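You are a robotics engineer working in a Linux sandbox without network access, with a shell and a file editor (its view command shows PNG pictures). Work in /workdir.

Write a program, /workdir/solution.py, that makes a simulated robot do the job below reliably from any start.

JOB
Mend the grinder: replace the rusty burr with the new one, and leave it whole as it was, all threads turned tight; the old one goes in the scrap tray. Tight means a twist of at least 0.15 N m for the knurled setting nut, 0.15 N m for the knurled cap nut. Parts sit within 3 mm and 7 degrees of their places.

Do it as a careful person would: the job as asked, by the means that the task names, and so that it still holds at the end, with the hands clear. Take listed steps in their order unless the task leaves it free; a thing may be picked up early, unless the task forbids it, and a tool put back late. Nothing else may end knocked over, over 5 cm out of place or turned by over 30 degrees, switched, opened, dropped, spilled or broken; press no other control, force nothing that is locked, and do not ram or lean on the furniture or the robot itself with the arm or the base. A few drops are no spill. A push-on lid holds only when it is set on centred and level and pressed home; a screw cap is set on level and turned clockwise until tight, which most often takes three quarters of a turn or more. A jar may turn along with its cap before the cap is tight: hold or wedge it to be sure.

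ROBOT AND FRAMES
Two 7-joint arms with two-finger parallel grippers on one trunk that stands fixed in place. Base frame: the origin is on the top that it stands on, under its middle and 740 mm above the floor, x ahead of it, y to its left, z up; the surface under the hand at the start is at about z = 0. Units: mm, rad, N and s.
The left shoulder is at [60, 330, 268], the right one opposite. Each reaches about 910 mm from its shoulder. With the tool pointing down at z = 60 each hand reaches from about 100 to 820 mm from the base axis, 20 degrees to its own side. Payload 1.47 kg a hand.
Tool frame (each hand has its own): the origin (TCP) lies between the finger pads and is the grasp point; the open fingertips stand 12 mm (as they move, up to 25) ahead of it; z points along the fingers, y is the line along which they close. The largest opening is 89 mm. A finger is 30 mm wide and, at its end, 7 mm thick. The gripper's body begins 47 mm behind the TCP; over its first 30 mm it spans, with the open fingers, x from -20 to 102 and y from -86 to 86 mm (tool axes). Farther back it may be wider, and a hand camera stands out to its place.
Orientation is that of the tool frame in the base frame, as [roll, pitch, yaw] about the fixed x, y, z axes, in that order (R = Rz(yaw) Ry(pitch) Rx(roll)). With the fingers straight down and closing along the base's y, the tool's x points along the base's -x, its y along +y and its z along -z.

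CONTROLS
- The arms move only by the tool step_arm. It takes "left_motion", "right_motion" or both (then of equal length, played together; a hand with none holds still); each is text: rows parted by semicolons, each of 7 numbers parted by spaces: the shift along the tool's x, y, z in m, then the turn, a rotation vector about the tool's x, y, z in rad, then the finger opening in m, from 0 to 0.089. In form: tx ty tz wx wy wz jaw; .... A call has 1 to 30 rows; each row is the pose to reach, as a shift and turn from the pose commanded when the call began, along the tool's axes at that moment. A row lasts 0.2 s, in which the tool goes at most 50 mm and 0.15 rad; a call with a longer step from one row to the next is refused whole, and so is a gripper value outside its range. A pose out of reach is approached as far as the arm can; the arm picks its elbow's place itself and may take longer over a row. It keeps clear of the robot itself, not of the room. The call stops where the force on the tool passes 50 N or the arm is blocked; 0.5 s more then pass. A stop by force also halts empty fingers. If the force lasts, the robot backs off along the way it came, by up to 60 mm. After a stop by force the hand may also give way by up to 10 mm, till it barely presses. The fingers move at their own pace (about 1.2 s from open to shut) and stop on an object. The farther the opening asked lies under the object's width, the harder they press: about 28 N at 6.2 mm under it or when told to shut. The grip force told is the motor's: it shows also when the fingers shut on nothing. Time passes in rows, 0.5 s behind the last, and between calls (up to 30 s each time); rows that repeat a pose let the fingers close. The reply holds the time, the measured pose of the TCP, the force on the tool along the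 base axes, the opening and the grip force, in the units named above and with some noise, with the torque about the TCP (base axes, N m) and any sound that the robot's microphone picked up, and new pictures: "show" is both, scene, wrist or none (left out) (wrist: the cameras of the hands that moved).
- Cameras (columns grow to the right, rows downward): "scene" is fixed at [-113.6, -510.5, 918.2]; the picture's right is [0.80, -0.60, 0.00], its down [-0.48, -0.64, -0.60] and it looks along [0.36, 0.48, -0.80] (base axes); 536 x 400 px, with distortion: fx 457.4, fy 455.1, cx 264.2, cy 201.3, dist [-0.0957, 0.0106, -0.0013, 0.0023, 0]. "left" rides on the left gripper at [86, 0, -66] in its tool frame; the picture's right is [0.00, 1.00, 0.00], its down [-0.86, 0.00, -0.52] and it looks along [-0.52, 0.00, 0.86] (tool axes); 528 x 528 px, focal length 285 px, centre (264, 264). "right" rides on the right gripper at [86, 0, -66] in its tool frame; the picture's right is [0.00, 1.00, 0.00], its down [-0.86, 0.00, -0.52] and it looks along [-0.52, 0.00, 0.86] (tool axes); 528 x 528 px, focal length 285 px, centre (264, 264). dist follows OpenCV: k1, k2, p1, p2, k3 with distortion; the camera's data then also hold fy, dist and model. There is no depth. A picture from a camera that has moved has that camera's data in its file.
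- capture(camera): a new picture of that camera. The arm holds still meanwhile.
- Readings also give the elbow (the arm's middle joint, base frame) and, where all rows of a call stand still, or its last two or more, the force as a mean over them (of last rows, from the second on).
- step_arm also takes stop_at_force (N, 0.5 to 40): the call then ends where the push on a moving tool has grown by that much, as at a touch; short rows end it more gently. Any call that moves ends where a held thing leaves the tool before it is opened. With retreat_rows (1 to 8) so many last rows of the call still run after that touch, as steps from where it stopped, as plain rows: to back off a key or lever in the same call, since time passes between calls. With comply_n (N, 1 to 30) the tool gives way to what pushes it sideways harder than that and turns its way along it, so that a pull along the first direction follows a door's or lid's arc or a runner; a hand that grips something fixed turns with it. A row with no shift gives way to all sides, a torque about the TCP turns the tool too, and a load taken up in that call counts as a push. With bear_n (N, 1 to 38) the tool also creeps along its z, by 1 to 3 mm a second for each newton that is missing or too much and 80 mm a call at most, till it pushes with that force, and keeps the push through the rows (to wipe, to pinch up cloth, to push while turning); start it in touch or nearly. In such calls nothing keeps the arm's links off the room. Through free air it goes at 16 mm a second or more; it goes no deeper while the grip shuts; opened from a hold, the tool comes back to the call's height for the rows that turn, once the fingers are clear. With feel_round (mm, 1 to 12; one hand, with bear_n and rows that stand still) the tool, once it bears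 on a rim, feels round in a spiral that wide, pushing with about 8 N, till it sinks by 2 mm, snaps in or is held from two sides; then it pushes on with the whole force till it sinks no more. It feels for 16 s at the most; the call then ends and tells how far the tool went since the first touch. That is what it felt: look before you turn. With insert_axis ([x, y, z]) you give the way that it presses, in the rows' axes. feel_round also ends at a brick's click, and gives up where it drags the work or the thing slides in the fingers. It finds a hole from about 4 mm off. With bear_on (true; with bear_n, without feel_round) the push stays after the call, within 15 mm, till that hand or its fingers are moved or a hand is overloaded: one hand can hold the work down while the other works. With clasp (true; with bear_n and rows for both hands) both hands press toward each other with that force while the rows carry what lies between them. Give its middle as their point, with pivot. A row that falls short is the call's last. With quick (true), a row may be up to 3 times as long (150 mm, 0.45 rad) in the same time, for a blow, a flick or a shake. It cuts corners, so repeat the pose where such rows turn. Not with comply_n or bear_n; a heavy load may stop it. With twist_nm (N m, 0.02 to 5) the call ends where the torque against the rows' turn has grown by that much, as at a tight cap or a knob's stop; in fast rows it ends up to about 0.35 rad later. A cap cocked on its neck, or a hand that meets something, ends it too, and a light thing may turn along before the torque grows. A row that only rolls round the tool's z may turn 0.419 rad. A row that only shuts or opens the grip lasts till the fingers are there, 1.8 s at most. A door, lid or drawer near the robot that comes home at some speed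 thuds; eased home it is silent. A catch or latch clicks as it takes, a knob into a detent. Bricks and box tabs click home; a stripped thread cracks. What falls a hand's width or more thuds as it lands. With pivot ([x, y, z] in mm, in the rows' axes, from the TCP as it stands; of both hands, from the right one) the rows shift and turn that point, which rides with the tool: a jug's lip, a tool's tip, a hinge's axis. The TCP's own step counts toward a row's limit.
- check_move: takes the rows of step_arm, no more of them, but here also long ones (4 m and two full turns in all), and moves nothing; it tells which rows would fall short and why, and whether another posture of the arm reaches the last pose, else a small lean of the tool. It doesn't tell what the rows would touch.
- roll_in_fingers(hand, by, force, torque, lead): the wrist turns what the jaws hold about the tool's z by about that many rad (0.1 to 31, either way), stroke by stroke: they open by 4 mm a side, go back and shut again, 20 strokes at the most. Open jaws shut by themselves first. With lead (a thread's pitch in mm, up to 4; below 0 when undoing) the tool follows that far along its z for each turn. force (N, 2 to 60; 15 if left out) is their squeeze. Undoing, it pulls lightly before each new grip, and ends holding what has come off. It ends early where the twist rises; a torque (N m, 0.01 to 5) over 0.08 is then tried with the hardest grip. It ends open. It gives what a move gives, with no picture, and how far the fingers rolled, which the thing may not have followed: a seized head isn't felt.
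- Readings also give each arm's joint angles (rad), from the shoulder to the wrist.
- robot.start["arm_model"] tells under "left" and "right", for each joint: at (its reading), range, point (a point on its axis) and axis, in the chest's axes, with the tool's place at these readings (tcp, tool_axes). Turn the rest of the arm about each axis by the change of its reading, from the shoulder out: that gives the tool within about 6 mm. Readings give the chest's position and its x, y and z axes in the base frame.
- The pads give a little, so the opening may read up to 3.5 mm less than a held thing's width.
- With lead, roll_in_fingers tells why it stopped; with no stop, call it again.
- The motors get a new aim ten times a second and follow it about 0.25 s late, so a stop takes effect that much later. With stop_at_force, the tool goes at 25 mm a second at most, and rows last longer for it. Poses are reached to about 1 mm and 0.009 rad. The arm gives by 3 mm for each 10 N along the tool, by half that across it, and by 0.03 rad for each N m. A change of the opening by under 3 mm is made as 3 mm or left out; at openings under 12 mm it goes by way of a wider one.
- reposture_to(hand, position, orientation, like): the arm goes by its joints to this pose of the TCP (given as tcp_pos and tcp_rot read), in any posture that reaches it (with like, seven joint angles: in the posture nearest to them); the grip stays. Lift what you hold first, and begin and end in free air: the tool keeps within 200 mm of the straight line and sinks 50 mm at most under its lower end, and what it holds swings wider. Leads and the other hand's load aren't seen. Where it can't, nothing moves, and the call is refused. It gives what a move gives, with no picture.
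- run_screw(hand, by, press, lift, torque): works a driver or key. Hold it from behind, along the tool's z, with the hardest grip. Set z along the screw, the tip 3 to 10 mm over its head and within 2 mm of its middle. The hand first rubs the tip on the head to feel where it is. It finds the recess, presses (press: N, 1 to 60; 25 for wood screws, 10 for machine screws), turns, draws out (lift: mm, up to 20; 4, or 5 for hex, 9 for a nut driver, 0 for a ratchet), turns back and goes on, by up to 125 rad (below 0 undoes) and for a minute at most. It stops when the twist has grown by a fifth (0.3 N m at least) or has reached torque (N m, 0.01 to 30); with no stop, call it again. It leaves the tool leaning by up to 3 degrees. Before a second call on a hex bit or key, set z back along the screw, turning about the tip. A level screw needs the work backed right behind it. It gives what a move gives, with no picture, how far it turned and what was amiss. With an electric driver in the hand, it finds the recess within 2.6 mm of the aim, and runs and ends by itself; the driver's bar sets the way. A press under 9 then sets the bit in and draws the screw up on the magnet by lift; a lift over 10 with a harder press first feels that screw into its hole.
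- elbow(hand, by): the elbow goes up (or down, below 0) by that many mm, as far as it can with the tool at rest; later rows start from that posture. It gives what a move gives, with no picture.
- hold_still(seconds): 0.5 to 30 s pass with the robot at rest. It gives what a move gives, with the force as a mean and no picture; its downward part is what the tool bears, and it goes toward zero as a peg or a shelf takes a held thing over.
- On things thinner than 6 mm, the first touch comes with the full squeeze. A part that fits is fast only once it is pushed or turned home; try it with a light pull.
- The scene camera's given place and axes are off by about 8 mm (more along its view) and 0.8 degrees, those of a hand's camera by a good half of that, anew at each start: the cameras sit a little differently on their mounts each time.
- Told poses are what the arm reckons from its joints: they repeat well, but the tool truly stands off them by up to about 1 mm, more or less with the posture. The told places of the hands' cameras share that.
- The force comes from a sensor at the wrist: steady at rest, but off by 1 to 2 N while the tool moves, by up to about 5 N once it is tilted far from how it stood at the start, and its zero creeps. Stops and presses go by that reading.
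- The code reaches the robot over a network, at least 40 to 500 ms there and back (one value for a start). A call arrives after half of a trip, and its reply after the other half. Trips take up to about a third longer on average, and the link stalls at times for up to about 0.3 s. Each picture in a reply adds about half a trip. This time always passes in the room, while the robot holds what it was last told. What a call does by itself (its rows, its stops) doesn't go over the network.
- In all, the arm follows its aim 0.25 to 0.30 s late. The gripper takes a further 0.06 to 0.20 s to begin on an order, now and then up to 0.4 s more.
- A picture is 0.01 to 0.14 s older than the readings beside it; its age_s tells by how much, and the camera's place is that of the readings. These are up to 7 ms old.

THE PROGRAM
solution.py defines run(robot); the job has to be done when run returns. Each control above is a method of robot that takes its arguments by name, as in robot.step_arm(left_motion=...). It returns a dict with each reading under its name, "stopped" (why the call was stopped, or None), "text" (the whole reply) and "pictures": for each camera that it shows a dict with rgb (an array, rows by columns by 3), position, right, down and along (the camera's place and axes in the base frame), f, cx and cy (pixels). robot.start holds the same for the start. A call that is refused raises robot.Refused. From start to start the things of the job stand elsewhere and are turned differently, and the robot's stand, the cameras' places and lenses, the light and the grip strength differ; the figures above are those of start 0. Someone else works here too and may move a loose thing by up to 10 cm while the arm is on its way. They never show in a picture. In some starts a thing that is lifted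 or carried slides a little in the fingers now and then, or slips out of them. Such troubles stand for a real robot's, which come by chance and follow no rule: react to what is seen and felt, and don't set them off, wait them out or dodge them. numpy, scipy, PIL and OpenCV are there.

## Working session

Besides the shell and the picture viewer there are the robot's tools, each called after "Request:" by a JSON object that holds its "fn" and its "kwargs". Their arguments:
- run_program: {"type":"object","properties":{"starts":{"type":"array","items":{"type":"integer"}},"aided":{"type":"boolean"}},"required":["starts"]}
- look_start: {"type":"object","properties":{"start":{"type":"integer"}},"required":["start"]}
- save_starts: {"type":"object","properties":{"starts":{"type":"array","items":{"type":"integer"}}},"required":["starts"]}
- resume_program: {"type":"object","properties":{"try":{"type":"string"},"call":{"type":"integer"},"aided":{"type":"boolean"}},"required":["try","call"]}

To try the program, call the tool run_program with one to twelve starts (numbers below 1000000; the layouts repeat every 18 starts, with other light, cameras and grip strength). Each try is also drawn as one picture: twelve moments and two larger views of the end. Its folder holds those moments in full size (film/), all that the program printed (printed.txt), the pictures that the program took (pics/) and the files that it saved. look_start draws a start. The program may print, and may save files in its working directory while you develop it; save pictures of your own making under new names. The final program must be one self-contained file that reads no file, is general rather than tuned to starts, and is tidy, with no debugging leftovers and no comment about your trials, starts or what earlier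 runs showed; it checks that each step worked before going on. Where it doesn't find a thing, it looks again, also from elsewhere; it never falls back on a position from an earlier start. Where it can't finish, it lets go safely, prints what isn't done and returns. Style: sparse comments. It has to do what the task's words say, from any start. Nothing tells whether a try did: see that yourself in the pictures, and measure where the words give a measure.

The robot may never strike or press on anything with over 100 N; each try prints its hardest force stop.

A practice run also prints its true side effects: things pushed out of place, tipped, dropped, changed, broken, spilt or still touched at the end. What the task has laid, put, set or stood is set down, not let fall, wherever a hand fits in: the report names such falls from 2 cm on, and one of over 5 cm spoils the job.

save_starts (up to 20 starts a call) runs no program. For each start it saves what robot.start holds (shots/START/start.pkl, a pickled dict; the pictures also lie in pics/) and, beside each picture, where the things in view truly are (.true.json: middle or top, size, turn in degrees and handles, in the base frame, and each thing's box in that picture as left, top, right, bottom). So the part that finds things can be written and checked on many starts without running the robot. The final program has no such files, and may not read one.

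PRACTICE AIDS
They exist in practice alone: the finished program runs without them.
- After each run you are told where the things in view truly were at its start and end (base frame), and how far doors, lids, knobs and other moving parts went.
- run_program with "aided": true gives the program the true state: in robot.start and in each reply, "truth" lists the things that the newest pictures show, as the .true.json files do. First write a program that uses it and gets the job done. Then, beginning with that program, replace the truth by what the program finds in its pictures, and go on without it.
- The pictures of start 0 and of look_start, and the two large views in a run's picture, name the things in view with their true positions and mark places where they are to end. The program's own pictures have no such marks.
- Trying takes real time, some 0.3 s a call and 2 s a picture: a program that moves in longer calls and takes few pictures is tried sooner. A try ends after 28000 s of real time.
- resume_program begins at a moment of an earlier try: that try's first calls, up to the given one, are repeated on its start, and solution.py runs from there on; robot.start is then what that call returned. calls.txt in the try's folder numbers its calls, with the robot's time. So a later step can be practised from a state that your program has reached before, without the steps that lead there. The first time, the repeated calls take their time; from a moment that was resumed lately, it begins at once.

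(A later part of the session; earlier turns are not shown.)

```bash
cd /workdir && cat src/f_job.py; cat src/z_debug.py; cat dev/build.sh dev/lg.sh
```

```text
# ---------------------------------------------------------------- the job

SEEN = 0.4
TIGHT = 0.3
BODY = np.array([[x, y, 0] for x in (-45, -15, 15, 45, 75, 105) for y in (-88, -55, -20, 20, 55, 88)], float)


class Repair:
    def __init__(self, robot):
        self.hands = [Hand(robot, "left"), Hand(robot, "right")]
        self.hand, self.shunned = self.hands[0], None
        self.parts = grinder_parts()
        self.old_burr = self.parts[0]
        self.new_burr = replace(self.old_burr, name="new burr")
        self.fitted = list(self.parts)
        self.table = Table()
        self.grinder = self.tray = self.mat = None
        self.left_to_do = ([(self.take_off, part) for part in reversed(self.parts)]
                           + [(self.put_on, part) for part in [self.new_burr] + self.parts[1:]])

    def run(self):
        self.persist(self.survey)
        self.persist(self.note_yaws)
        while self.left_to_do:
            self.persist(*self.left_to_do[0])
            self.left_to_do.pop(0)
            self.shunned = None

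    def persist(self, step, *arguments):
        for attempts_left in reversed(range(6)):
            try:
                return step(*arguments)
            except Setback as setback:
                print(setback)
                if not attempts_left:
                    raise
                self.back_off()
                if isinstance(setback, OutOfReach) and not self.hand.part:
                    self.shunned = self.hand

    def back_off(self):
        hand = self.hand
        if not hand.part:
            hand.set_jaw(min(89.0, max(hand.opening + 10, 45.0)))
        hand.shift(max(0, CLEAR_HEIGHT - hand.lowest(hand.pose)) * UP, step=10, stop_at_force=8)

    # ------------------------------------------------------------ finding things

    def stand_by(self, hand):
        hand.travel(Pose(np.array([280, hand.side * 500, 350.0]), facing(0.0)))

    def use_hand(self, *places):
        """The hand that reaches these places, with the other one out of its way."""
        hand = min(self.hands, key=lambda h: sum(h.strain(p) for p in places) - 40 * (h is self.hand) + 300 * (h is self.shunned))
        if hand is not self.hand:
            self.stand_by(self.hand)
            self.hand = hand
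        if not hand.calibrated:
            self.calibrate(hand)
        return hand

    def survey(self):
        """Look over the table till the grinder, the tray and the mat are found."""
        round_solids = BOX.core + [Placed(solid, part.seated) for part in self.fitted for solid in part.shape.core]
        best = SEEN
        for x, y in ((330, 230), (280, 150), (380, 330)):
            for hand in sorted(self.hands, key=lambda h: h.side * h.pose.p[1]):
                hand.travel(Pose(np.array([x, hand.side * y, 350.0]), facing(0.0)))
            for hand in self.hands:
                view = hand.look()
                self.table.add(view)
                self.note_patches(view)
                value, pose = search(view, Shape(round_solids, BOX.extras, BOX.period),
                                     np.array([270, hand.side * 0.6 * y, 0]), 260, BOX_WALLS)
                if value > best:
                    best, self.grinder = value, pose
            if all(thing is not None for thing in (self.grinder, self.tray, self.mat)):
                self.stand_by(self.hands[1])
                return
        raise Setback("the grinder, the tray or the mat was not found")

    def note_patches(self, view):
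        tray, mat = find_patch(view, "red", 26, (110, 130)), find_patch(view, "blue", MAT_TOP, (110, 110))
        if tray is not None:
            self.tray = at(tray, TRAY_FLOOR)
        if mat is not None:
            self.mat = at(mat, MAT_TOP)

    def calibrate(self, hand):
        """Find how the camera sits on the hand by looking at the grinder from three sides."""
        views = []
        hand.jaw = 89.0
        for twist, aside, z in ((0.0, 50, 300), (1.6, 0, 250), (-1.6, 0, 235)):
            spot = upright(at(self.grinder.p, z), hand.bearing(self.grinder.p) + twist)
            hand.travel(Pose(spot.place([0, hand.side * aside, 0]), facing(spot.yaw)))
            views.append(hand.look())
            if len(views) == 1:
                self.find_grinder(views[0], 25)
        solids = self.known_solids()
        mount, grinder = calibrate(views, solids, self.grinder, hand.told_mount)
        if min(view.score(solids, grinder, BOX_WALLS) for view in views) < SEEN:
            raise Setback("the views of the grinder do not agree")
        hand.mount, self.grinder, hand.calibrated = mount, grinder, True

    def known_solids(self):
        return BOX.core + BOX.extras + [Placed(solid, part.seated) for part in self.fitted for solid in part.shape.core]

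    def find_grinder(self, view, radius):
        core = BOX.core + [Placed(solid, part.seated) for part in self.fitted for solid in part.shape.core]
        for reach in (radius, 130):
            value, pose = search(view, Shape(core, BOX.extras, BOX.period), at(self.grinder.p, 0), reach, BOX_WALLS)
            if value > SEEN:
                self.grinder = upright(at(pose.p, 0), self.grinder.yaw + wrap(pose.yaw - self.grinder.yaw, BOX.period))
                return
        raise Setback("the grinder is not where it was")

    def note_yaws(self):
        """Note how the hopper and the crank stand, to put them back that way."""
        hand = self.use_hand(self.grinder.p)
        hand.travel(Pose(at(self.grinder.p, 270), facing(hand.bearing(self.grinder.p))))
        view = hand.look()
        self.check_grinder(view)
        for part in self.fitted:
            if part.shape.period:
                part.yaw = self.yaw_on_grinder(view, part)

    def others(self, part=None):
        """What can hide a part on the grinder, in the grinder's frame."""
        return assembly([other for other in self.fitted if other is not part]) + BOX_WALLS

    def yaw_on_grinder(self, view, part):
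        foot = self.grinder.place(part.seat * UP)
        yaws = np.arange(0, part.shape.period, 0.04)
        pose = upright(foot, max(yaws, key=lambda yaw: view.score(part.shape.extras, upright(foot, yaw))))
        pose = refine([view], part.solids, pose, [0.5, 0.5, 0.5, 0, 0, 0.05])
        if view.score(part.shape.extras, pose) < 0.25:
            raise Setback(f"the {part.name} was not seen on the grinder")
        return wrap(pose.yaw - self.grinder.yaw)

    def check_grinder(self, view, but=None):
        """Bring the grinder's pose up to date; tells how far it has moved."""
        before, hand = self.grinder, self.hand
        solids = assembly([part for part in self.fitted if part is not but])
        hidden_by = BOX_WALLS + ([Placed(s, but.seated) for s in but.solids] if but else [])
        if hand.part:
            hidden_by = hidden_by + [Placed(s, before.inverse() @ view.tool @ hand.hold) for s in hand.part.solids]
        shifts = disc_of_shifts(8, 0.5)
        pose = Pose(before.p + shifts[view.scan(solids, before, shifts, hidden_by=hidden_by).argmax()], before.R)
        pose = refine([view], solids, pose, [3, 3, 0.01, 0, 0, 0.05], hidden_by=hidden_by)
        if view.score(solids, pose, hidden_by) > SEEN:
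            self.grinder = pose
        else:
            hand.travel(Pose(at(before.p, 330), facing(hand.bearing(before.p))))
            self.find_grinder(hand.look(), 130)
            raise Setback("the grinder has moved")
        return flat_distance(before.p, pose.p)

    def on_grinder(self, view, part):
        """The score and the height of a part on the shaft."""
        heights = np.arange(-1, part.thread + 1.1, 0.5) + part.seat
        solids = [Placed(solid, upright(np.zeros(3), part.yaw)) for solid in part.shape.core]
        hidden_by = [Placed(solid, upright(-part.seat * UP)) for solid in self.others(part)]
        scores = view.scan(solids, self.grinder @ upright(part.seat * UP), np.outer(heights - part.seat, UP),
                           spacing=1.5, hidden_by=hidden_by)
        return scores.max(), heights[scores.argmax()]

    def level_at(self, view, part, p):
        """The height of what a part stands on, by the colour round its foot."""
        angles = np.linspace(0, 2 * PI, 24)
        ring = view.project(p + (part.radius + 6) * np.c_[np.cos(angles), np.sin(angles), 0 * angles])
        for colour, level in (("blue", MAT_TOP), ("red", TRAY_FLOOR)):
            if view.sample(view.coloured(colour), ring).mean() > 0.3:
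                return level
        return 0.0

    def spot(self, view, part, radius):
        """Look for a loose part round its last place."""
        value, pose = search(view, part.shape, part.pose.p, radius)
        level = self.level_at(view, part, pose.p)
        if abs(level - pose.p[2]) > 2:
            value, pose = search(view, part.shape, view.on_level(view.project(pose.p), level), 6)
        if value > SEEN + 0.05:
            part.pose = Pose(at(pose.p, level), pose.R)
        return value > SEEN + 0.05

    def look_for(self, hand, part):
        """Look for a loose part from higher up and from several sides."""
        middle = part.pose.p
        for twist, z, radius in ((0.0, 230, 130), (1.6, 230, 130), (-1.6, 230, 130), (0.0, 340, 260)):
            hand.jaw = 89.0
            hand.travel(Pose(at(middle, z), facing(hand.bearing(middle) + twist)))
            if self.spot(hand.look(), part, radius):
                return
        raise Setback(f"the {part.name} was not found")

    # ------------------------------------------------------------ room for the hand

    def obstacles(self, but=None):
        """How far points lie from all things, and how far from those that reach up to the hand's body."""
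        table = self.table
        taken = table.disc(self.grinder.p, 88) | table.disc(self.tray, 85) | table.disc(self.mat, 75)
        tall = (~table.bare & ~table.disc(self.tray, 110) & ~table.disc(self.mat, 100)) | table.disc(self.grinder.p, 82)
        for part in self.parts + [self.new_burr]:
            if part.pose is not None and part not in (but, *self.fitted):
                covered = table.disc(part.pose.p, part.radius)
                if part.shape is CRANK:
                    covered |= table.disc(part.pose.place([50, 0, 0]), 36)
                taken |= covered
                tall |= covered & (part.height > 50)
        return table.room(table.bare & ~taken), table.room(~tall)

    def free_heading(self, hand, part, foot, yaw=None):
        """The heading within reach that leaves the hand's body most room at a part."""
        bearing = hand.bearing(foot)
        twists = wrap(yaw - bearing + np.array([0, PI])) if part.shape.period else np.arange(-7, 8) * 0.3
        _, room = self.obstacles(part)

        def merit(twist):
            body = np.minimum(room(upright(foot, bearing + twist).place(BODY + [25 * part.lean, 0, 0])), 25)
            return (body.mean() + body.min()) * (foot[2] < 50) - 3 * abs(twist) - 100 * (abs(twist) > 2.6)

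        for twist in sorted(twists, key=merit, reverse=True):
            if hand.can_reach(hand.grip_pose(part, foot, bearing + twist)):
                return bearing + twist
        raise OutOfReach(f"the {hand.name} hand does not reach the place of the {part.name}")

    def parking(self, hand, part):
        """A bare place near the grinder, with room for the part and the hand, and the heading there."""
        ground, room = self.obstacles(part)
        places = self.table.points[46:112:2, 40:240:2].reshape(-1, 3)
        outline = [(0, max(part.radius, 35))] + [(x, 14) for x in (-72, 72) if part.shape is CRANK]
        options = []
        for twist in np.arange(-2.0, 2.1, 0.5):
            headings = hand.bearing(places) + twist
            along = np.c_[np.cos(headings), np.sin(headings), 0 * headings]
            body = places + BODY[:, :1, None] * along + BODY[:, 1:2, None] * np.cross(UP, along)
            margin = np.min([ground(places + x * along) - r for x, r in outline] + [room(body).min(axis=0)], axis=0)
            cost = (np.linalg.norm(places - self.grinder.p, axis=1) + 4 * hand.strain(places) + 15 * abs(twist)
                    + 5 * np.maximum(0, 25 - margin) + 1000 * (margin < 5))
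            options.append((cost.min(), places[cost.argmin()], headings[cost.argmin()]))
        return min(options, key=lambda option: option[0])[1:]

    # ------------------------------------------------------------ handling

    def grip(self, hand, part, pose, heading):
        goal = hand.grip_pose(part, pose.p, heading)
        hand.move(Pose(at(goal.p, hand.pose.p[2]), goal.R), rest=3)
        hand.tare = hand.force
        if hand.move(goal, step=5, stop_at_force=4):
            if hand.measured.p[2] > goal.p[2] + 3:
                raise Setback(f"the fingers met something on their way to the {part.name}")
            hand.shift(UP)
        hand.shut_on(part)
        hand.hold = hand.measured.inverse() @ pose
        hand.hold.p[1] = 0.0

    def check_hold(self, hand, view):
        """Measure how the part sits in the fingers."""
        part, pivot = hand.part, np.array([0, 0, 18.0])
        shifts = disc_of_shifts(8, 0.5)[:, [0, 2, 1]] @ view.tool.R.T
        trials = []
        for tilt in np.arange(-4, 5) * 0.06:
            pose = view.tool @ Pose(pivot - rot_y(tilt) @ pivot, rot_y(tilt)) @ hand.hold
            scores = view.scan(part.solids, pose, shifts, spacing=1.5) - 0.006 * np.linalg.norm(shifts, axis=1)
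            trials.append((scores.max() - 0.3 * abs(tilt), Pose(pose.p + shifts[scores.argmax()], pose.R)))
        pose = max(trials, key=lambda trial: trial[0])[1]
        pose = refine([view], part.solids, pose, [1, 0.3, 1, 0.005, 0.03, 0.05 * bool(part.shape.period)], view.tool)
        if view.score(part.solids, pose) < 0.3:
            raise Setback(f"the {part.name} does not sit well in the fingers")
        hand.hold = view.tool.inverse() @ pose

    def release(self, hand):
        part, hand.part = hand.part, None
        part.pose = upright(hand.held.p, hand.held.yaw)
        hand.set_jaw(part.width + 18)

    def pick_up(self, part):
        hand = self.use_hand(part.pose.p, self.grinder.p)
        for _ in range(4):
            before = part.pose
            heading = self.free_heading(hand, part, before.p, before.yaw)
            hand.jaw = part.width + 20
            hand.travel(hand.grip_pose(part, before.p + 45 * UP, heading))
            if not self.spot(hand.look(), part, 14):
                self.look_for(hand, part)
            elif flat_distance(before.p, part.pose.p) < 6:
                if part.shape.period:
                    heading += wrap(part.pose.yaw - heading, PI)
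                self.grip(hand, part, part.pose, heading)
                hand.shift(15 * UP, step=8)
                return hand
        raise Setback(f"the {part.name} was not where it had been seen")

    def put_down(self, hand, foot, heading):
        part = hand.part
        hand.travel(hand.pose_for(foot + 45 * UP, heading, 0.15))
        self.check_hold(hand, hand.look())
        hand.move(hand.pose_for(foot + 42 * UP, heading, 0.15))
        touched = hand.shift(-32 * UP, step=5, stop_at_force=3) or hand.shift(-16 * UP, step=2, stop_at_force=3)
        if not touched or hand.held.p[2] > foot[2] + 12:
            self.table.bare &= ~self.table.disc(foot, 30)
            raise Setback(f"the {part.name} did not meet the surface where it should")
        self.release(hand)
        part.pose = Pose(at(part.pose.p, foot[2]), part.pose.R)
        hand.shift(45 * UP)

    # ------------------------------------------------------------ taking apart

    def take_off(self, part):
        hand = self.hand
        if hand.part is None:
            hand = self.lift_off(part) if part in self.fitted else self.pick_up(part)
        if part is self.old_burr:
            self.scrap(hand)
        else:
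            self.put_down(hand, *self.parking(hand, part))
            if not self.spot(hand.look(), part, 10):
                raise Setback(f"the {part.name} does not stand where it was put")

    def hover(self, hand, part, heading):
        return hand.grip_pose(part, at(self.grinder.p, CLEAR_HEIGHT + 3 - part.tip), heading)

    def grinder_heading(self, hand, part):
        return self.free_heading(hand, part, at(self.grinder.p, part.seat), self.grinder.yaw + part.yaw)

    def lift_off(self, part):
        hand = self.use_hand(self.grinder.p, *[self.tray][:part is self.old_burr])
        hand.jaw = part.width + 20
        heading = self.grinder_heading(hand, part)
        hand.travel(self.hover(hand, part, heading))
        view = hand.look()
        if self.check_grinder(view, part) > 4:
            raise Setback("the grinder has shifted")
        value, height = self.on_grinder(view, part)
        if part.pitch:
            hand.spin(-hand.STROKE - hand.roll)
            heading = hand.pose.yaw
        pose = self.grinder @ upright((height if part.pitch else part.seat) * UP, part.yaw)
        hand.jaw = part.width + 12
        self.grip(hand, part, pose, heading)
        if part.pitch:
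            self.unscrew(hand, part)
        self.fitted.remove(part)
        self.draw_off(hand)
        return hand

    def unscrew(self, hand, part):
        for _ in range(12):
            angle = hand.STROKE - hand.roll
            level = hand.pose.p[2] + part.pitch * angle / (2 * PI)
            hand.spin(angle, level + 1 - hand.pose.p[2], rest=3)
            if not self.threaded(hand):
                return
            hand.regrip(at(self.grinder.p, level), -hand.STROKE)
        hand.part = None
        raise Setback(f"the {part.name} did not come free")

    def threaded(self, hand):
        """Pull lightly to feel whether the nut is held by its thread."""
        for _ in range(2):
            if hand.force[2] - hand.tare[2] < -2.0:
                return True
            hand.shift(1.2 * UP, rest=3)
        return hand.force[2] - hand.tare[2] < -2.0

    def draw_off(self, hand):
        for _ in range(5):
            if not hand.shift((CLEAR_HEIGHT - hand.lowest(hand.pose)) * UP, step=5, stop_at_force=5):
                self.check_hold(hand, hand.look())
                return
            hand.shift(0.15 * at(hand.force, 0) - 2 * UP)
        raise Setback(f"the {hand.part.name} sticks on the shaft")

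    def scrap(self, hand):
        part = hand.part
        heading = self.free_heading(hand, part, self.tray)
        hand.travel(hand.pose_for(at(self.tray - upright(np.zeros(3), heading).place([-70, 0, 0]), CLEAR_HEIGHT), heading))
        self.note_patches(hand.look())
        self.put_down(hand, self.tray, heading)
        if not self.spot(hand.look(), part, 10) or part.pose.p[2] != TRAY_FLOOR:
            raise Setback("the rusty burr is not in the tray")

    # ------------------------------------------------------------ putting together

    def put_on(self, part):
        hand = self.hand
        if hand.part is None:
            if part.pose is None:
                part.pose = upright(self.mat)
                self.look_for(self.use_hand(self.mat, self.grinder.p), part)
            hand = self.pick_up(part)
        self.slip_on(hand, part)
        if part.pitch:
            self.screw_on(hand, part)
        self.release(hand)
        self.fitted.append(part)
        hand.shift((CLEAR_HEIGHT - hand.lowest(hand.pose)) * UP, step=20)
        view = hand.look()
        self.check_grinder(view, part)
        self.on_grinder(view, part)
        if part.shape.period or part is self.parts[-1]:
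            self.yaw_on_grinder(view, self.parts[2 if part.shape is HOPPER else 4])

    def slip_on(self, hand, part):
        """Lower the held part over the shaft till it rests on its seat or on the start of its thread."""
        heading = self.grinder_heading(hand, part)
        hand.travel(hand.pose_for(at(self.grinder.p, CLEAR_HEIGHT), heading))
        view = hand.look()
        self.check_hold(hand, view)
        if self.check_grinder(view) > 4:
            raise Setback("the grinder has shifted")
        if part.shape.period:
            heading += wrap(hand.heading_for(self.grinder.yaw + part.yaw) - heading, PI)
        if part.pitch:
            hand.spin(hand.STROKE - hand.roll)
            heading = hand.pose.yaw
        rest = part.seat + part.thread
        level, offset = SHAFT_TOP - (50 if part.shape is HOPPER else 0) + 4, np.zeros(3)
        for attempt in range(10):
            hand.move(hand.pose_for(at(self.grinder.p + offset, level), heading, 0.03), rest=3)
            free = hand.force
            hand.shift((rest - 4 - level) * UP, step=3, stop_at_force=4)
            if hand.held.p[2] < rest + 1.8:
                return
            push, level = at(hand.force - free, 0), hand.held.p[2] + 3
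            hand.shift(3 * UP)
            if np.linalg.norm(push) > 0.7 and np.linalg.norm(offset) < 2.5:
                offset = offset + push / np.linalg.norm(push)
            else:
                offset = rot_z(2.4 * attempt) @ [1.6, 0, 0]
        raise Setback(f"the {part.name} did not go over the shaft")

    def screw_on(self, hand, part):
        turned, about = 0.0, at(hand.hold.p, 0)
        for _ in range(14):
            angle, start = hand.STROKE + hand.roll, hand.pose
            near_end = turned + angle > 2 * PI * 5.3
            firm = hand.spin(-angle, -part.pitch * angle / (2 * PI), 0.2 if near_end else 0.41, about, twist_nm=0.12)
            turned += angle + wrap(start.yaw - angle - hand.pose.yaw)
            while firm and hand.roll > -hand.STROKE - 0.1:
                hand.spin(-0.07, rest=2)
                if hand.torque[2] > TIGHT:
                    hand.spin(0.05)
                    return
            hand.regrip(at(self.grinder.p, hand.pose.p[2]), hand.STROKE)
            about = np.zeros(3)
        raise Setback(f"the {part.name} did not tighten")


def run(robot):
    repair = Repair(robot)
    try:
        repair.run()
    except Setback:
        print("Not done:", ", ".join(f"{step.__name__} {part.name}" for step, part in repair.left_to_do))
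    repair.back_off()
    repair.stand_by(repair.hand)

# ---- development hooks
import pickle as _pk, traceback as _tb, functools as _ft
np.set_printoptions(suppress=True, precision=1, linewidth=250)
_LOG = open("log.txt", "w"); _S = dict(n=0, t=0.0, calls=0, truth={}, depth=0, step='')
_NAMES = {"hopper": "brass hopper", "crank": "grinder crank", "setting nut": "knurled setting nut", "cap nut": "knurled cap nut"}
def _log(*a):
    _LOG.write("%4d %6.1f " % (_S['calls'], _S['t']) + " ".join(str(x) for x in a) + "\n"); _LOG.flush()
_print = print
def print(*a):
    _log("!!", *a); _print("c%d t%.0f" % (_S['calls'], _S['t']), _S['step'], *a)
def _P(P): return "%s y%.1f t%.1f" % (P.p, math.degrees(P.yaw), math.degrees(P.tilt))
def _T(name):
    t = _S['truth'].get(_NAMES.get(name, name))
    return "TRUE[%s y%s t%s z%s]" % (t['centre'][:2], t['yaw'], t['tilt'], t['foot_top_z']) if t else ""
class _Robot:
    def __init__(s, r): s.r = r; s.start = r.start; s.Refused = r.Refused
    def __getattr__(s, k):
        def call(**kw):
            _S['calls'] += 1
            r = getattr(s.r, k)(**kw); _S['t'] = r.get('clock', _S['t']); _S['reply'] = r
            if k == 'capture': _S['truth'] = {t['name']: t for t in r.get('truth') or []}
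            if k == 'check_move' and 'fall short' in r['text']: _log('check', r['text'][:130])
            if k == 'step_arm':
                h = 'left' if 'left_motion' in kw else 'right'; rows = kw[h + '_motion'].split(';'); l = np.array(rows[-1].split(), float)
                st = (r['stopped'] or '').replace('the force on the tool changed by as much as was asked', 'touch').replace("; the commanded pose now lies on the row's line, as far along as the tool got", '')
                _log("   mv", h[0], len(rows), l[:3] * 1000, "%.2f" % l[5], "->", r[h + '_tcp_pos'], "q[%s]" % " ".join("%.2f" % q for q in r[h + '_joint angles']), "F", np.array(r.get(h + '_mean force', r[h + '_ft_force'])), "Tz", r[h + '_torque'][2], "o", r[h + '_opening'], st[:250],
                     *([x for x in r['text'].split('\n') if 'ound' in x or 'heard' in x or 'microphone' in x][:1]))
            return r
        return call
_look = Hand.look
def _look2(self):
    v = _look(self); _S['n'] += 1; name = "%03d_%s" % (_S['n'], self.name[0]); p = _S['reply']['pictures'][self.name]
    _pk.dump({'pic': {k: x for k, x in p.items() if k != 'rgb'}, 'truth': _S['truth'], 'tool': tuple(v.tool), 'mount': tuple(self.mount), 'open': self.opening, 'step': _S['step'],
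              'part': self.part and self.part.name, 'hold': self.hold and tuple(self.hold), 'grinder': _S['job'].grinder and tuple(_S['job'].grinder), 'fitted': [(q.name, q.yaw) for q in _S['job'].fitted]}, open(name + '.pkl', 'wb'))
    cv2.imwrite(name + '.png', p['rgb'][..., ::-1]); _log("look", name, v.tool.p); return v
Hand.look = _look2
def _trace(owner, name, after=None):
    f = getattr(owner, name) if owner else globals()[name]
    @_ft.wraps(f)
    def g(*a, **k):
        if not after:
            label = name + " " + " ".join(x.name for x in a if isinstance(x, Part)); _log("==", label)
            if name in ('take_off', 'put_on'): _S['step'] = label
        r = f(*a, **k)
        if after: _log(name, after(r, *a))
        return r
    setattr(owner, name, g) if owner else globals().__setitem__(name, g)
for _n in "take_off put_on pick_up put_down lift_off unscrew slip_on screw_on scrap look_for back_off right_up find_again".split():
    if hasattr(Repair, _n): _trace(Repair, _n)
_trace(None, 'search', lambda r, v, sh, ar, rad, *a: "r%d %.2f %s" % (rad, r[0], _P(r[1])))
_trace(Repair, 'calibrate', lambda r, s, h: "%s mount %s %s grinder %s %s" % (h.name, h.mount.p - h.told_mount.p, np.degrees(turn_between(h.told_mount.R, h.mount.R)), _P(s.grinder), _T('hand grinder')))
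_trace(Repair, 'check_grinder', lambda r, s, v, *a: "moved %.1f %s box %.2f %s" % (r, _P(s.grinder), v.score(BOX.core + BOX.extras, s.grinder, s.others()), _T('hand grinder')))
_trace(Repair, 'on_grinder', lambda r, s, v, p: "%s %.2f z%.1f %s" % (p.name, r[0], r[1], _T(p.name)))
_trace(Repair, 'yaw_on_grinder', lambda r, s, v, p: "%s %.1f %s" % (p.name, math.degrees(r + s.grinder.yaw), _T(p.name)))
_trace(Repair, 'spot', lambda r, s, v, p, *a: "%s %s %s %s" % (p.name, r, _P(p.pose), _T(p.name)))
_trace(Repair, 'check_hold', lambda r, s, h, v: "%s hold %s %.2f world %s %s" % (h.part.name, h.hold.p, v.score(h.part.solids, v.tool @ h.hold), _P(v.tool @ h.hold), _T(h.part.name)))
_trace(Repair, 'parking', lambda r, s, h, p: "%s %s tw %.1f" % (p.name, r[0], r[1] - h.bearing(r[0])))
_init = Repair.__init__
def _init2(self, robot): _S['job'] = self; _init(self, robot)
Repair.__init__ = _init2
_run = run
def run(robot):
    try: _run(_Robot(robot))
    except Exception:
        _log(_tb.format_exc()); _print(_tb.format_exc()[-500:])
    _print("end t%.0f calls %d" % (_S['t'], _S['calls']))
#!/bin/bash
cd /workdir
python3 - "$@" <<'P'
import glob,sys
fs=sorted(glob.glob('src/[a-y]_*.py'))+([] if 'final' in sys.argv else ['src/z_debug.py'])+[a for a in sys.argv[1:] if a.endswith('.py')]
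open('solution.py','w').write('\n\n\n'.join(open(f).read().strip('\n') for f in fs)+'\n')
P
python3 -m py_compile solution.py && wc -l solution.py
#!/bin/bash
# lg.sh run from to [grep-pattern] : compact log
awk -v a=$2 -v b=$3 '$1>=a && $1<=b' /workdir/runs/$1/log.txt | grep -v " search " | grep -E "${4:-.}" | sed -E 's/q\[([^ ]+ ){6}([^ ]+)\]/q7 \2/; s/ +/ /g; s/stopped in row ([0-9]+) \(\w+ hand\):/@\1/; s/the commanded pose is now.*//; s/\[ /[/g; s/\.0([],])/\1/g; s/, /,/g' | cut -c1-${5:-170}
```

```bash
cd /workdir && cat dev/d2.py; ls dev runs; ls runs/011_start0 | head -80 | tr '\n' ' '; nproc; free -g
```

```text
import pickle,glob,os,sys,time
for f in sorted(glob.glob('src/[a-y]_*.py')): exec(compile(open(f).read(),f,'exec'))
np.set_printoptions(suppress=True,precision=2,linewidth=200)
NOM=Pose(np.array([86.5,0,-66.2]),np.c_[[0,1,0],[-0.8558,0,-0.5173],[-0.5173,0,0.8558]])
def campose(p):
    R=np.c_[p['right'],p['down'],p['along']]; u,_,v=np.linalg.svd(R); return Pose(np.array(p['position'],float),u@v)
def load(f,mount=None):
    d=pickle.load(open(f,'rb')); p=d['pic']
    if 'rgb' not in p: p['rgb']=cv2.imread(f[:-4]+'.png')[...,::-1]
    if 'last' in d: op=d['last']['left_opening']; T={t['name']:t for t in d['truth'] or []}
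    else: op=d['open']; T=d['truth']
    if mount is None: mount=Pose(*d['mount']) if 'mount' in d else NOM
    v=View(p,Pose(*d['tool']) if 'tool' in d else campose(p)@NOM.inverse(),mount,op); v.T=T; v.name=f; v.d=d; return v
def overlay(v,items,sc=3,half=None,gain=None):
    g=gain or 170/np.percentile(v.rgb,80)
    im=cv2.resize(np.clip(255*(v.rgb[...,::-1]*g/255)**0.7,0,255).astype(np.uint8),None,fx=sc,fy=sc,interpolation=cv2.INTER_CUBIC)
    P=[]
    for it in items:
        _,px,_=v.edges(it[0],it[1],1.5,it[2] if len(it)>2 else ()); P.append(px)
        for q in px: cv2.circle(im,tuple(int(x) for x in (q+0.5)*sc),1,(0,255,0),-1)
    if half:
        P=np.vstack(P); c=((P.min(0)+P.max(0))/2*sc).astype(int); im=cv2.getRectSubPix(im,(2*half,2*half),(float(c[0]),float(c[1])))
    return im
def sheet(ims,cols,out):
    while len(ims)%cols: ims=ims+[ims[0]*0]
    cv2.imwrite(out,np.vstack([np.hstack(ims[i:i+cols]) for i in range(0,len(ims),cols)]))
dev:
build.sh
d2.py
data.py
dims.json
geo.py
lg.sh
lib0.py
lib1.py
lib2.py
m0.pkl
mont.py
shapes.py
t1.py
t2.py
t3.py
t4.py
t5.py
x1.py

runs:
002_start0
003_start0
004_start0
005_start0
006_start0
007_start0
008_start11
008_start13
008_start16
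008_start17
008_start5
008_start8
009_start0
009_start13
009_start17
009_start5
010_start0
010_start17
011_start0
011_start11
011_start13
011_start17
011_start5
011_start8
001_l.pkl 001_l.png 002_r.pkl 002_r.png 003_l.pkl 003_l.png 004_l.pkl 004_l.png 005_l.pkl 005_l.png 006_l.pkl 006_l.png 007_l.pkl 007_l.png 008_l.pkl 008_l.png 009_l.pkl 009_l.png 010_l.pkl 010_l.png 011_l.pkl 011_l.png 012_l.pkl 012_l.png 013_l.pkl 013_l.png 014_l.pkl 014_l.png 015_l.pkl 015_l.png 016_l.pkl 016_l.png 017_l.pkl 017_l.png 018_l.pkl 018_l.png 019_l.pkl 019_l.png 020_l.pkl 020_l.png 021_l.pkl 021_l.png 022_l.pkl 022_l.png 023_l.pkl 023_l.png 024_l.pkl 024_l.png 025_l.pkl 025_l.png 026_l.pkl 026_l.png 027_l.pkl 027_l.png 028_l.pkl 028_l.png 029_l.pkl 029_l.png 030_l.pkl 030_l.png 031_l.pkl 031_l.png 032_r.pkl 032_r.png 033_r.pkl 033_r.png 034_r.pkl 034_r.png 035_r.pkl 035_r.png 036_r.pkl 036_r.png 037_r.pkl 037_r.png 038_r.pkl 038_r.png 039_r.pkl 039_r.png 040_r.pkl 040_r.png 2
               total        used        free      shared  buff/cache   available
Mem:               3           0           3           0           0           3
Swap:              0           0           0
```

View /workdir/start0/pics/000_scene.png

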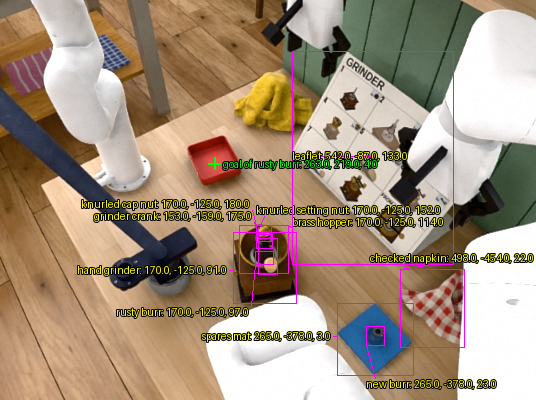

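```bash
cd /workdir && grep -n "==\|!!" runs/011_start17/log.txt | awk -F: '{print $2 $3}' | sed -E 's/ +/ /g' | cut -c1-90 | tr '\n' '|'
```

```text
 25 50.4 == take_off cap nut| 25 50.4 == lift_off cap nut| 32 61.7 == unscrew cap nut| 58 142.2 == put_down | 68 156.2 == take_off crank| 68 156.2 == lift_off crank| 76 169.8 == put_down | 86 182.8 == take_off setting nut| 86 182.8 == lift_off setting nut| 95 198.2 == unscrew setting nut| 126 289.9 == put_down | 136 304.4 == take_off hopper| 136 304.4 == lift_off hopper| 147 324.4 == put_down | 157 339.4 == take_off spacer sleeve| 157 339.4 == lift_off spacer sleeve| 167 357.7 == put_down | 175 368.9 == take_off rusty burr| 175 368.9 == lift_off rusty burr| 189 391.3 !! the left arm fell short out of reach| 189 391.3 == back_off | 190 392.3 == take_off rusty burr| 190 392.3 == scrap | 193 395.8 == put_down | 201 405.8 == put_on new burr| 201 405.8 == look_for new burr| 202 410.3 !! the left arm fell short out of reach| 202 410.3 == back_off | 204 412.3 == put_on new burr| 204 412.3 == pick_up new burr| 219 412.3 !! the left hand does not reach the place of the new burr| 219 412.3 == back_off | 221 415.7 == put_on new burr| 221 415.7 == pick_up new burr| 240 444.6 !! the right arm fell short out of reach| 240 444.6 == back_off | 242 452.4 == put_on new burr| 242 452.4 == pick_up new burr| 249 461.8 == slip_on new burr| 259 483.4 == put_on spacer sleeve| 259 483.4 == pick_up spacer sleeve| 266 494.3 == slip_on spacer sleeve| 275 509.4 == put_on hopper| 275 509.4 == pick_up hopper| 282 520.7 == slip_on hopper| 290 535.5 == put_on setting nut| 290 535.5 == pick_up setting nut| 297 547.6 == slip_on setting nut| 303 558.4 == screw_on setting nut| 331 640.9 == put_on crank| 331 640.9 == pick_up crank| 334 645.8 == look_for crank|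 343 659.4 == slip_on crank| 354 673.9 !! the crank was not seen on the grinder| 354 673.9 == back_off | 356 677.3 == put_on crank| 356 677.3 == pick_up crank| 359 678.4 == look_for crank| 373 701.6 !! the crank was not found| 373 701.6 == back_off | 375 705.5 == put_on crank| 375 705.5 == pick_up crank| 378 709.2 == look_for crank| 392 729.9 !! the crank was not found| 392 729.9 == back_off | 394 733.6 == put_on crank| 394 733.6 == pick_up crank| 397 737.1 == look_for crank| 411 758.5 !! the crank was not found| 411 758.5 == back_off | 413 762.4 == put_on crank| 413 762.4 == pick_up crank| 416 766.1 == look_for crank| 430 789.3 !! the crank was not found| 430 789.3 == back_off | 432 793.4 == put_on crank| 432 793.4 == pick_up crank| 435 797.1 == look_for crank| 449 819.2 !! the crank was not found| 449 819.2 !! Not done put_on crank, put_on cap nut| 449 819.2 == back_off |
```

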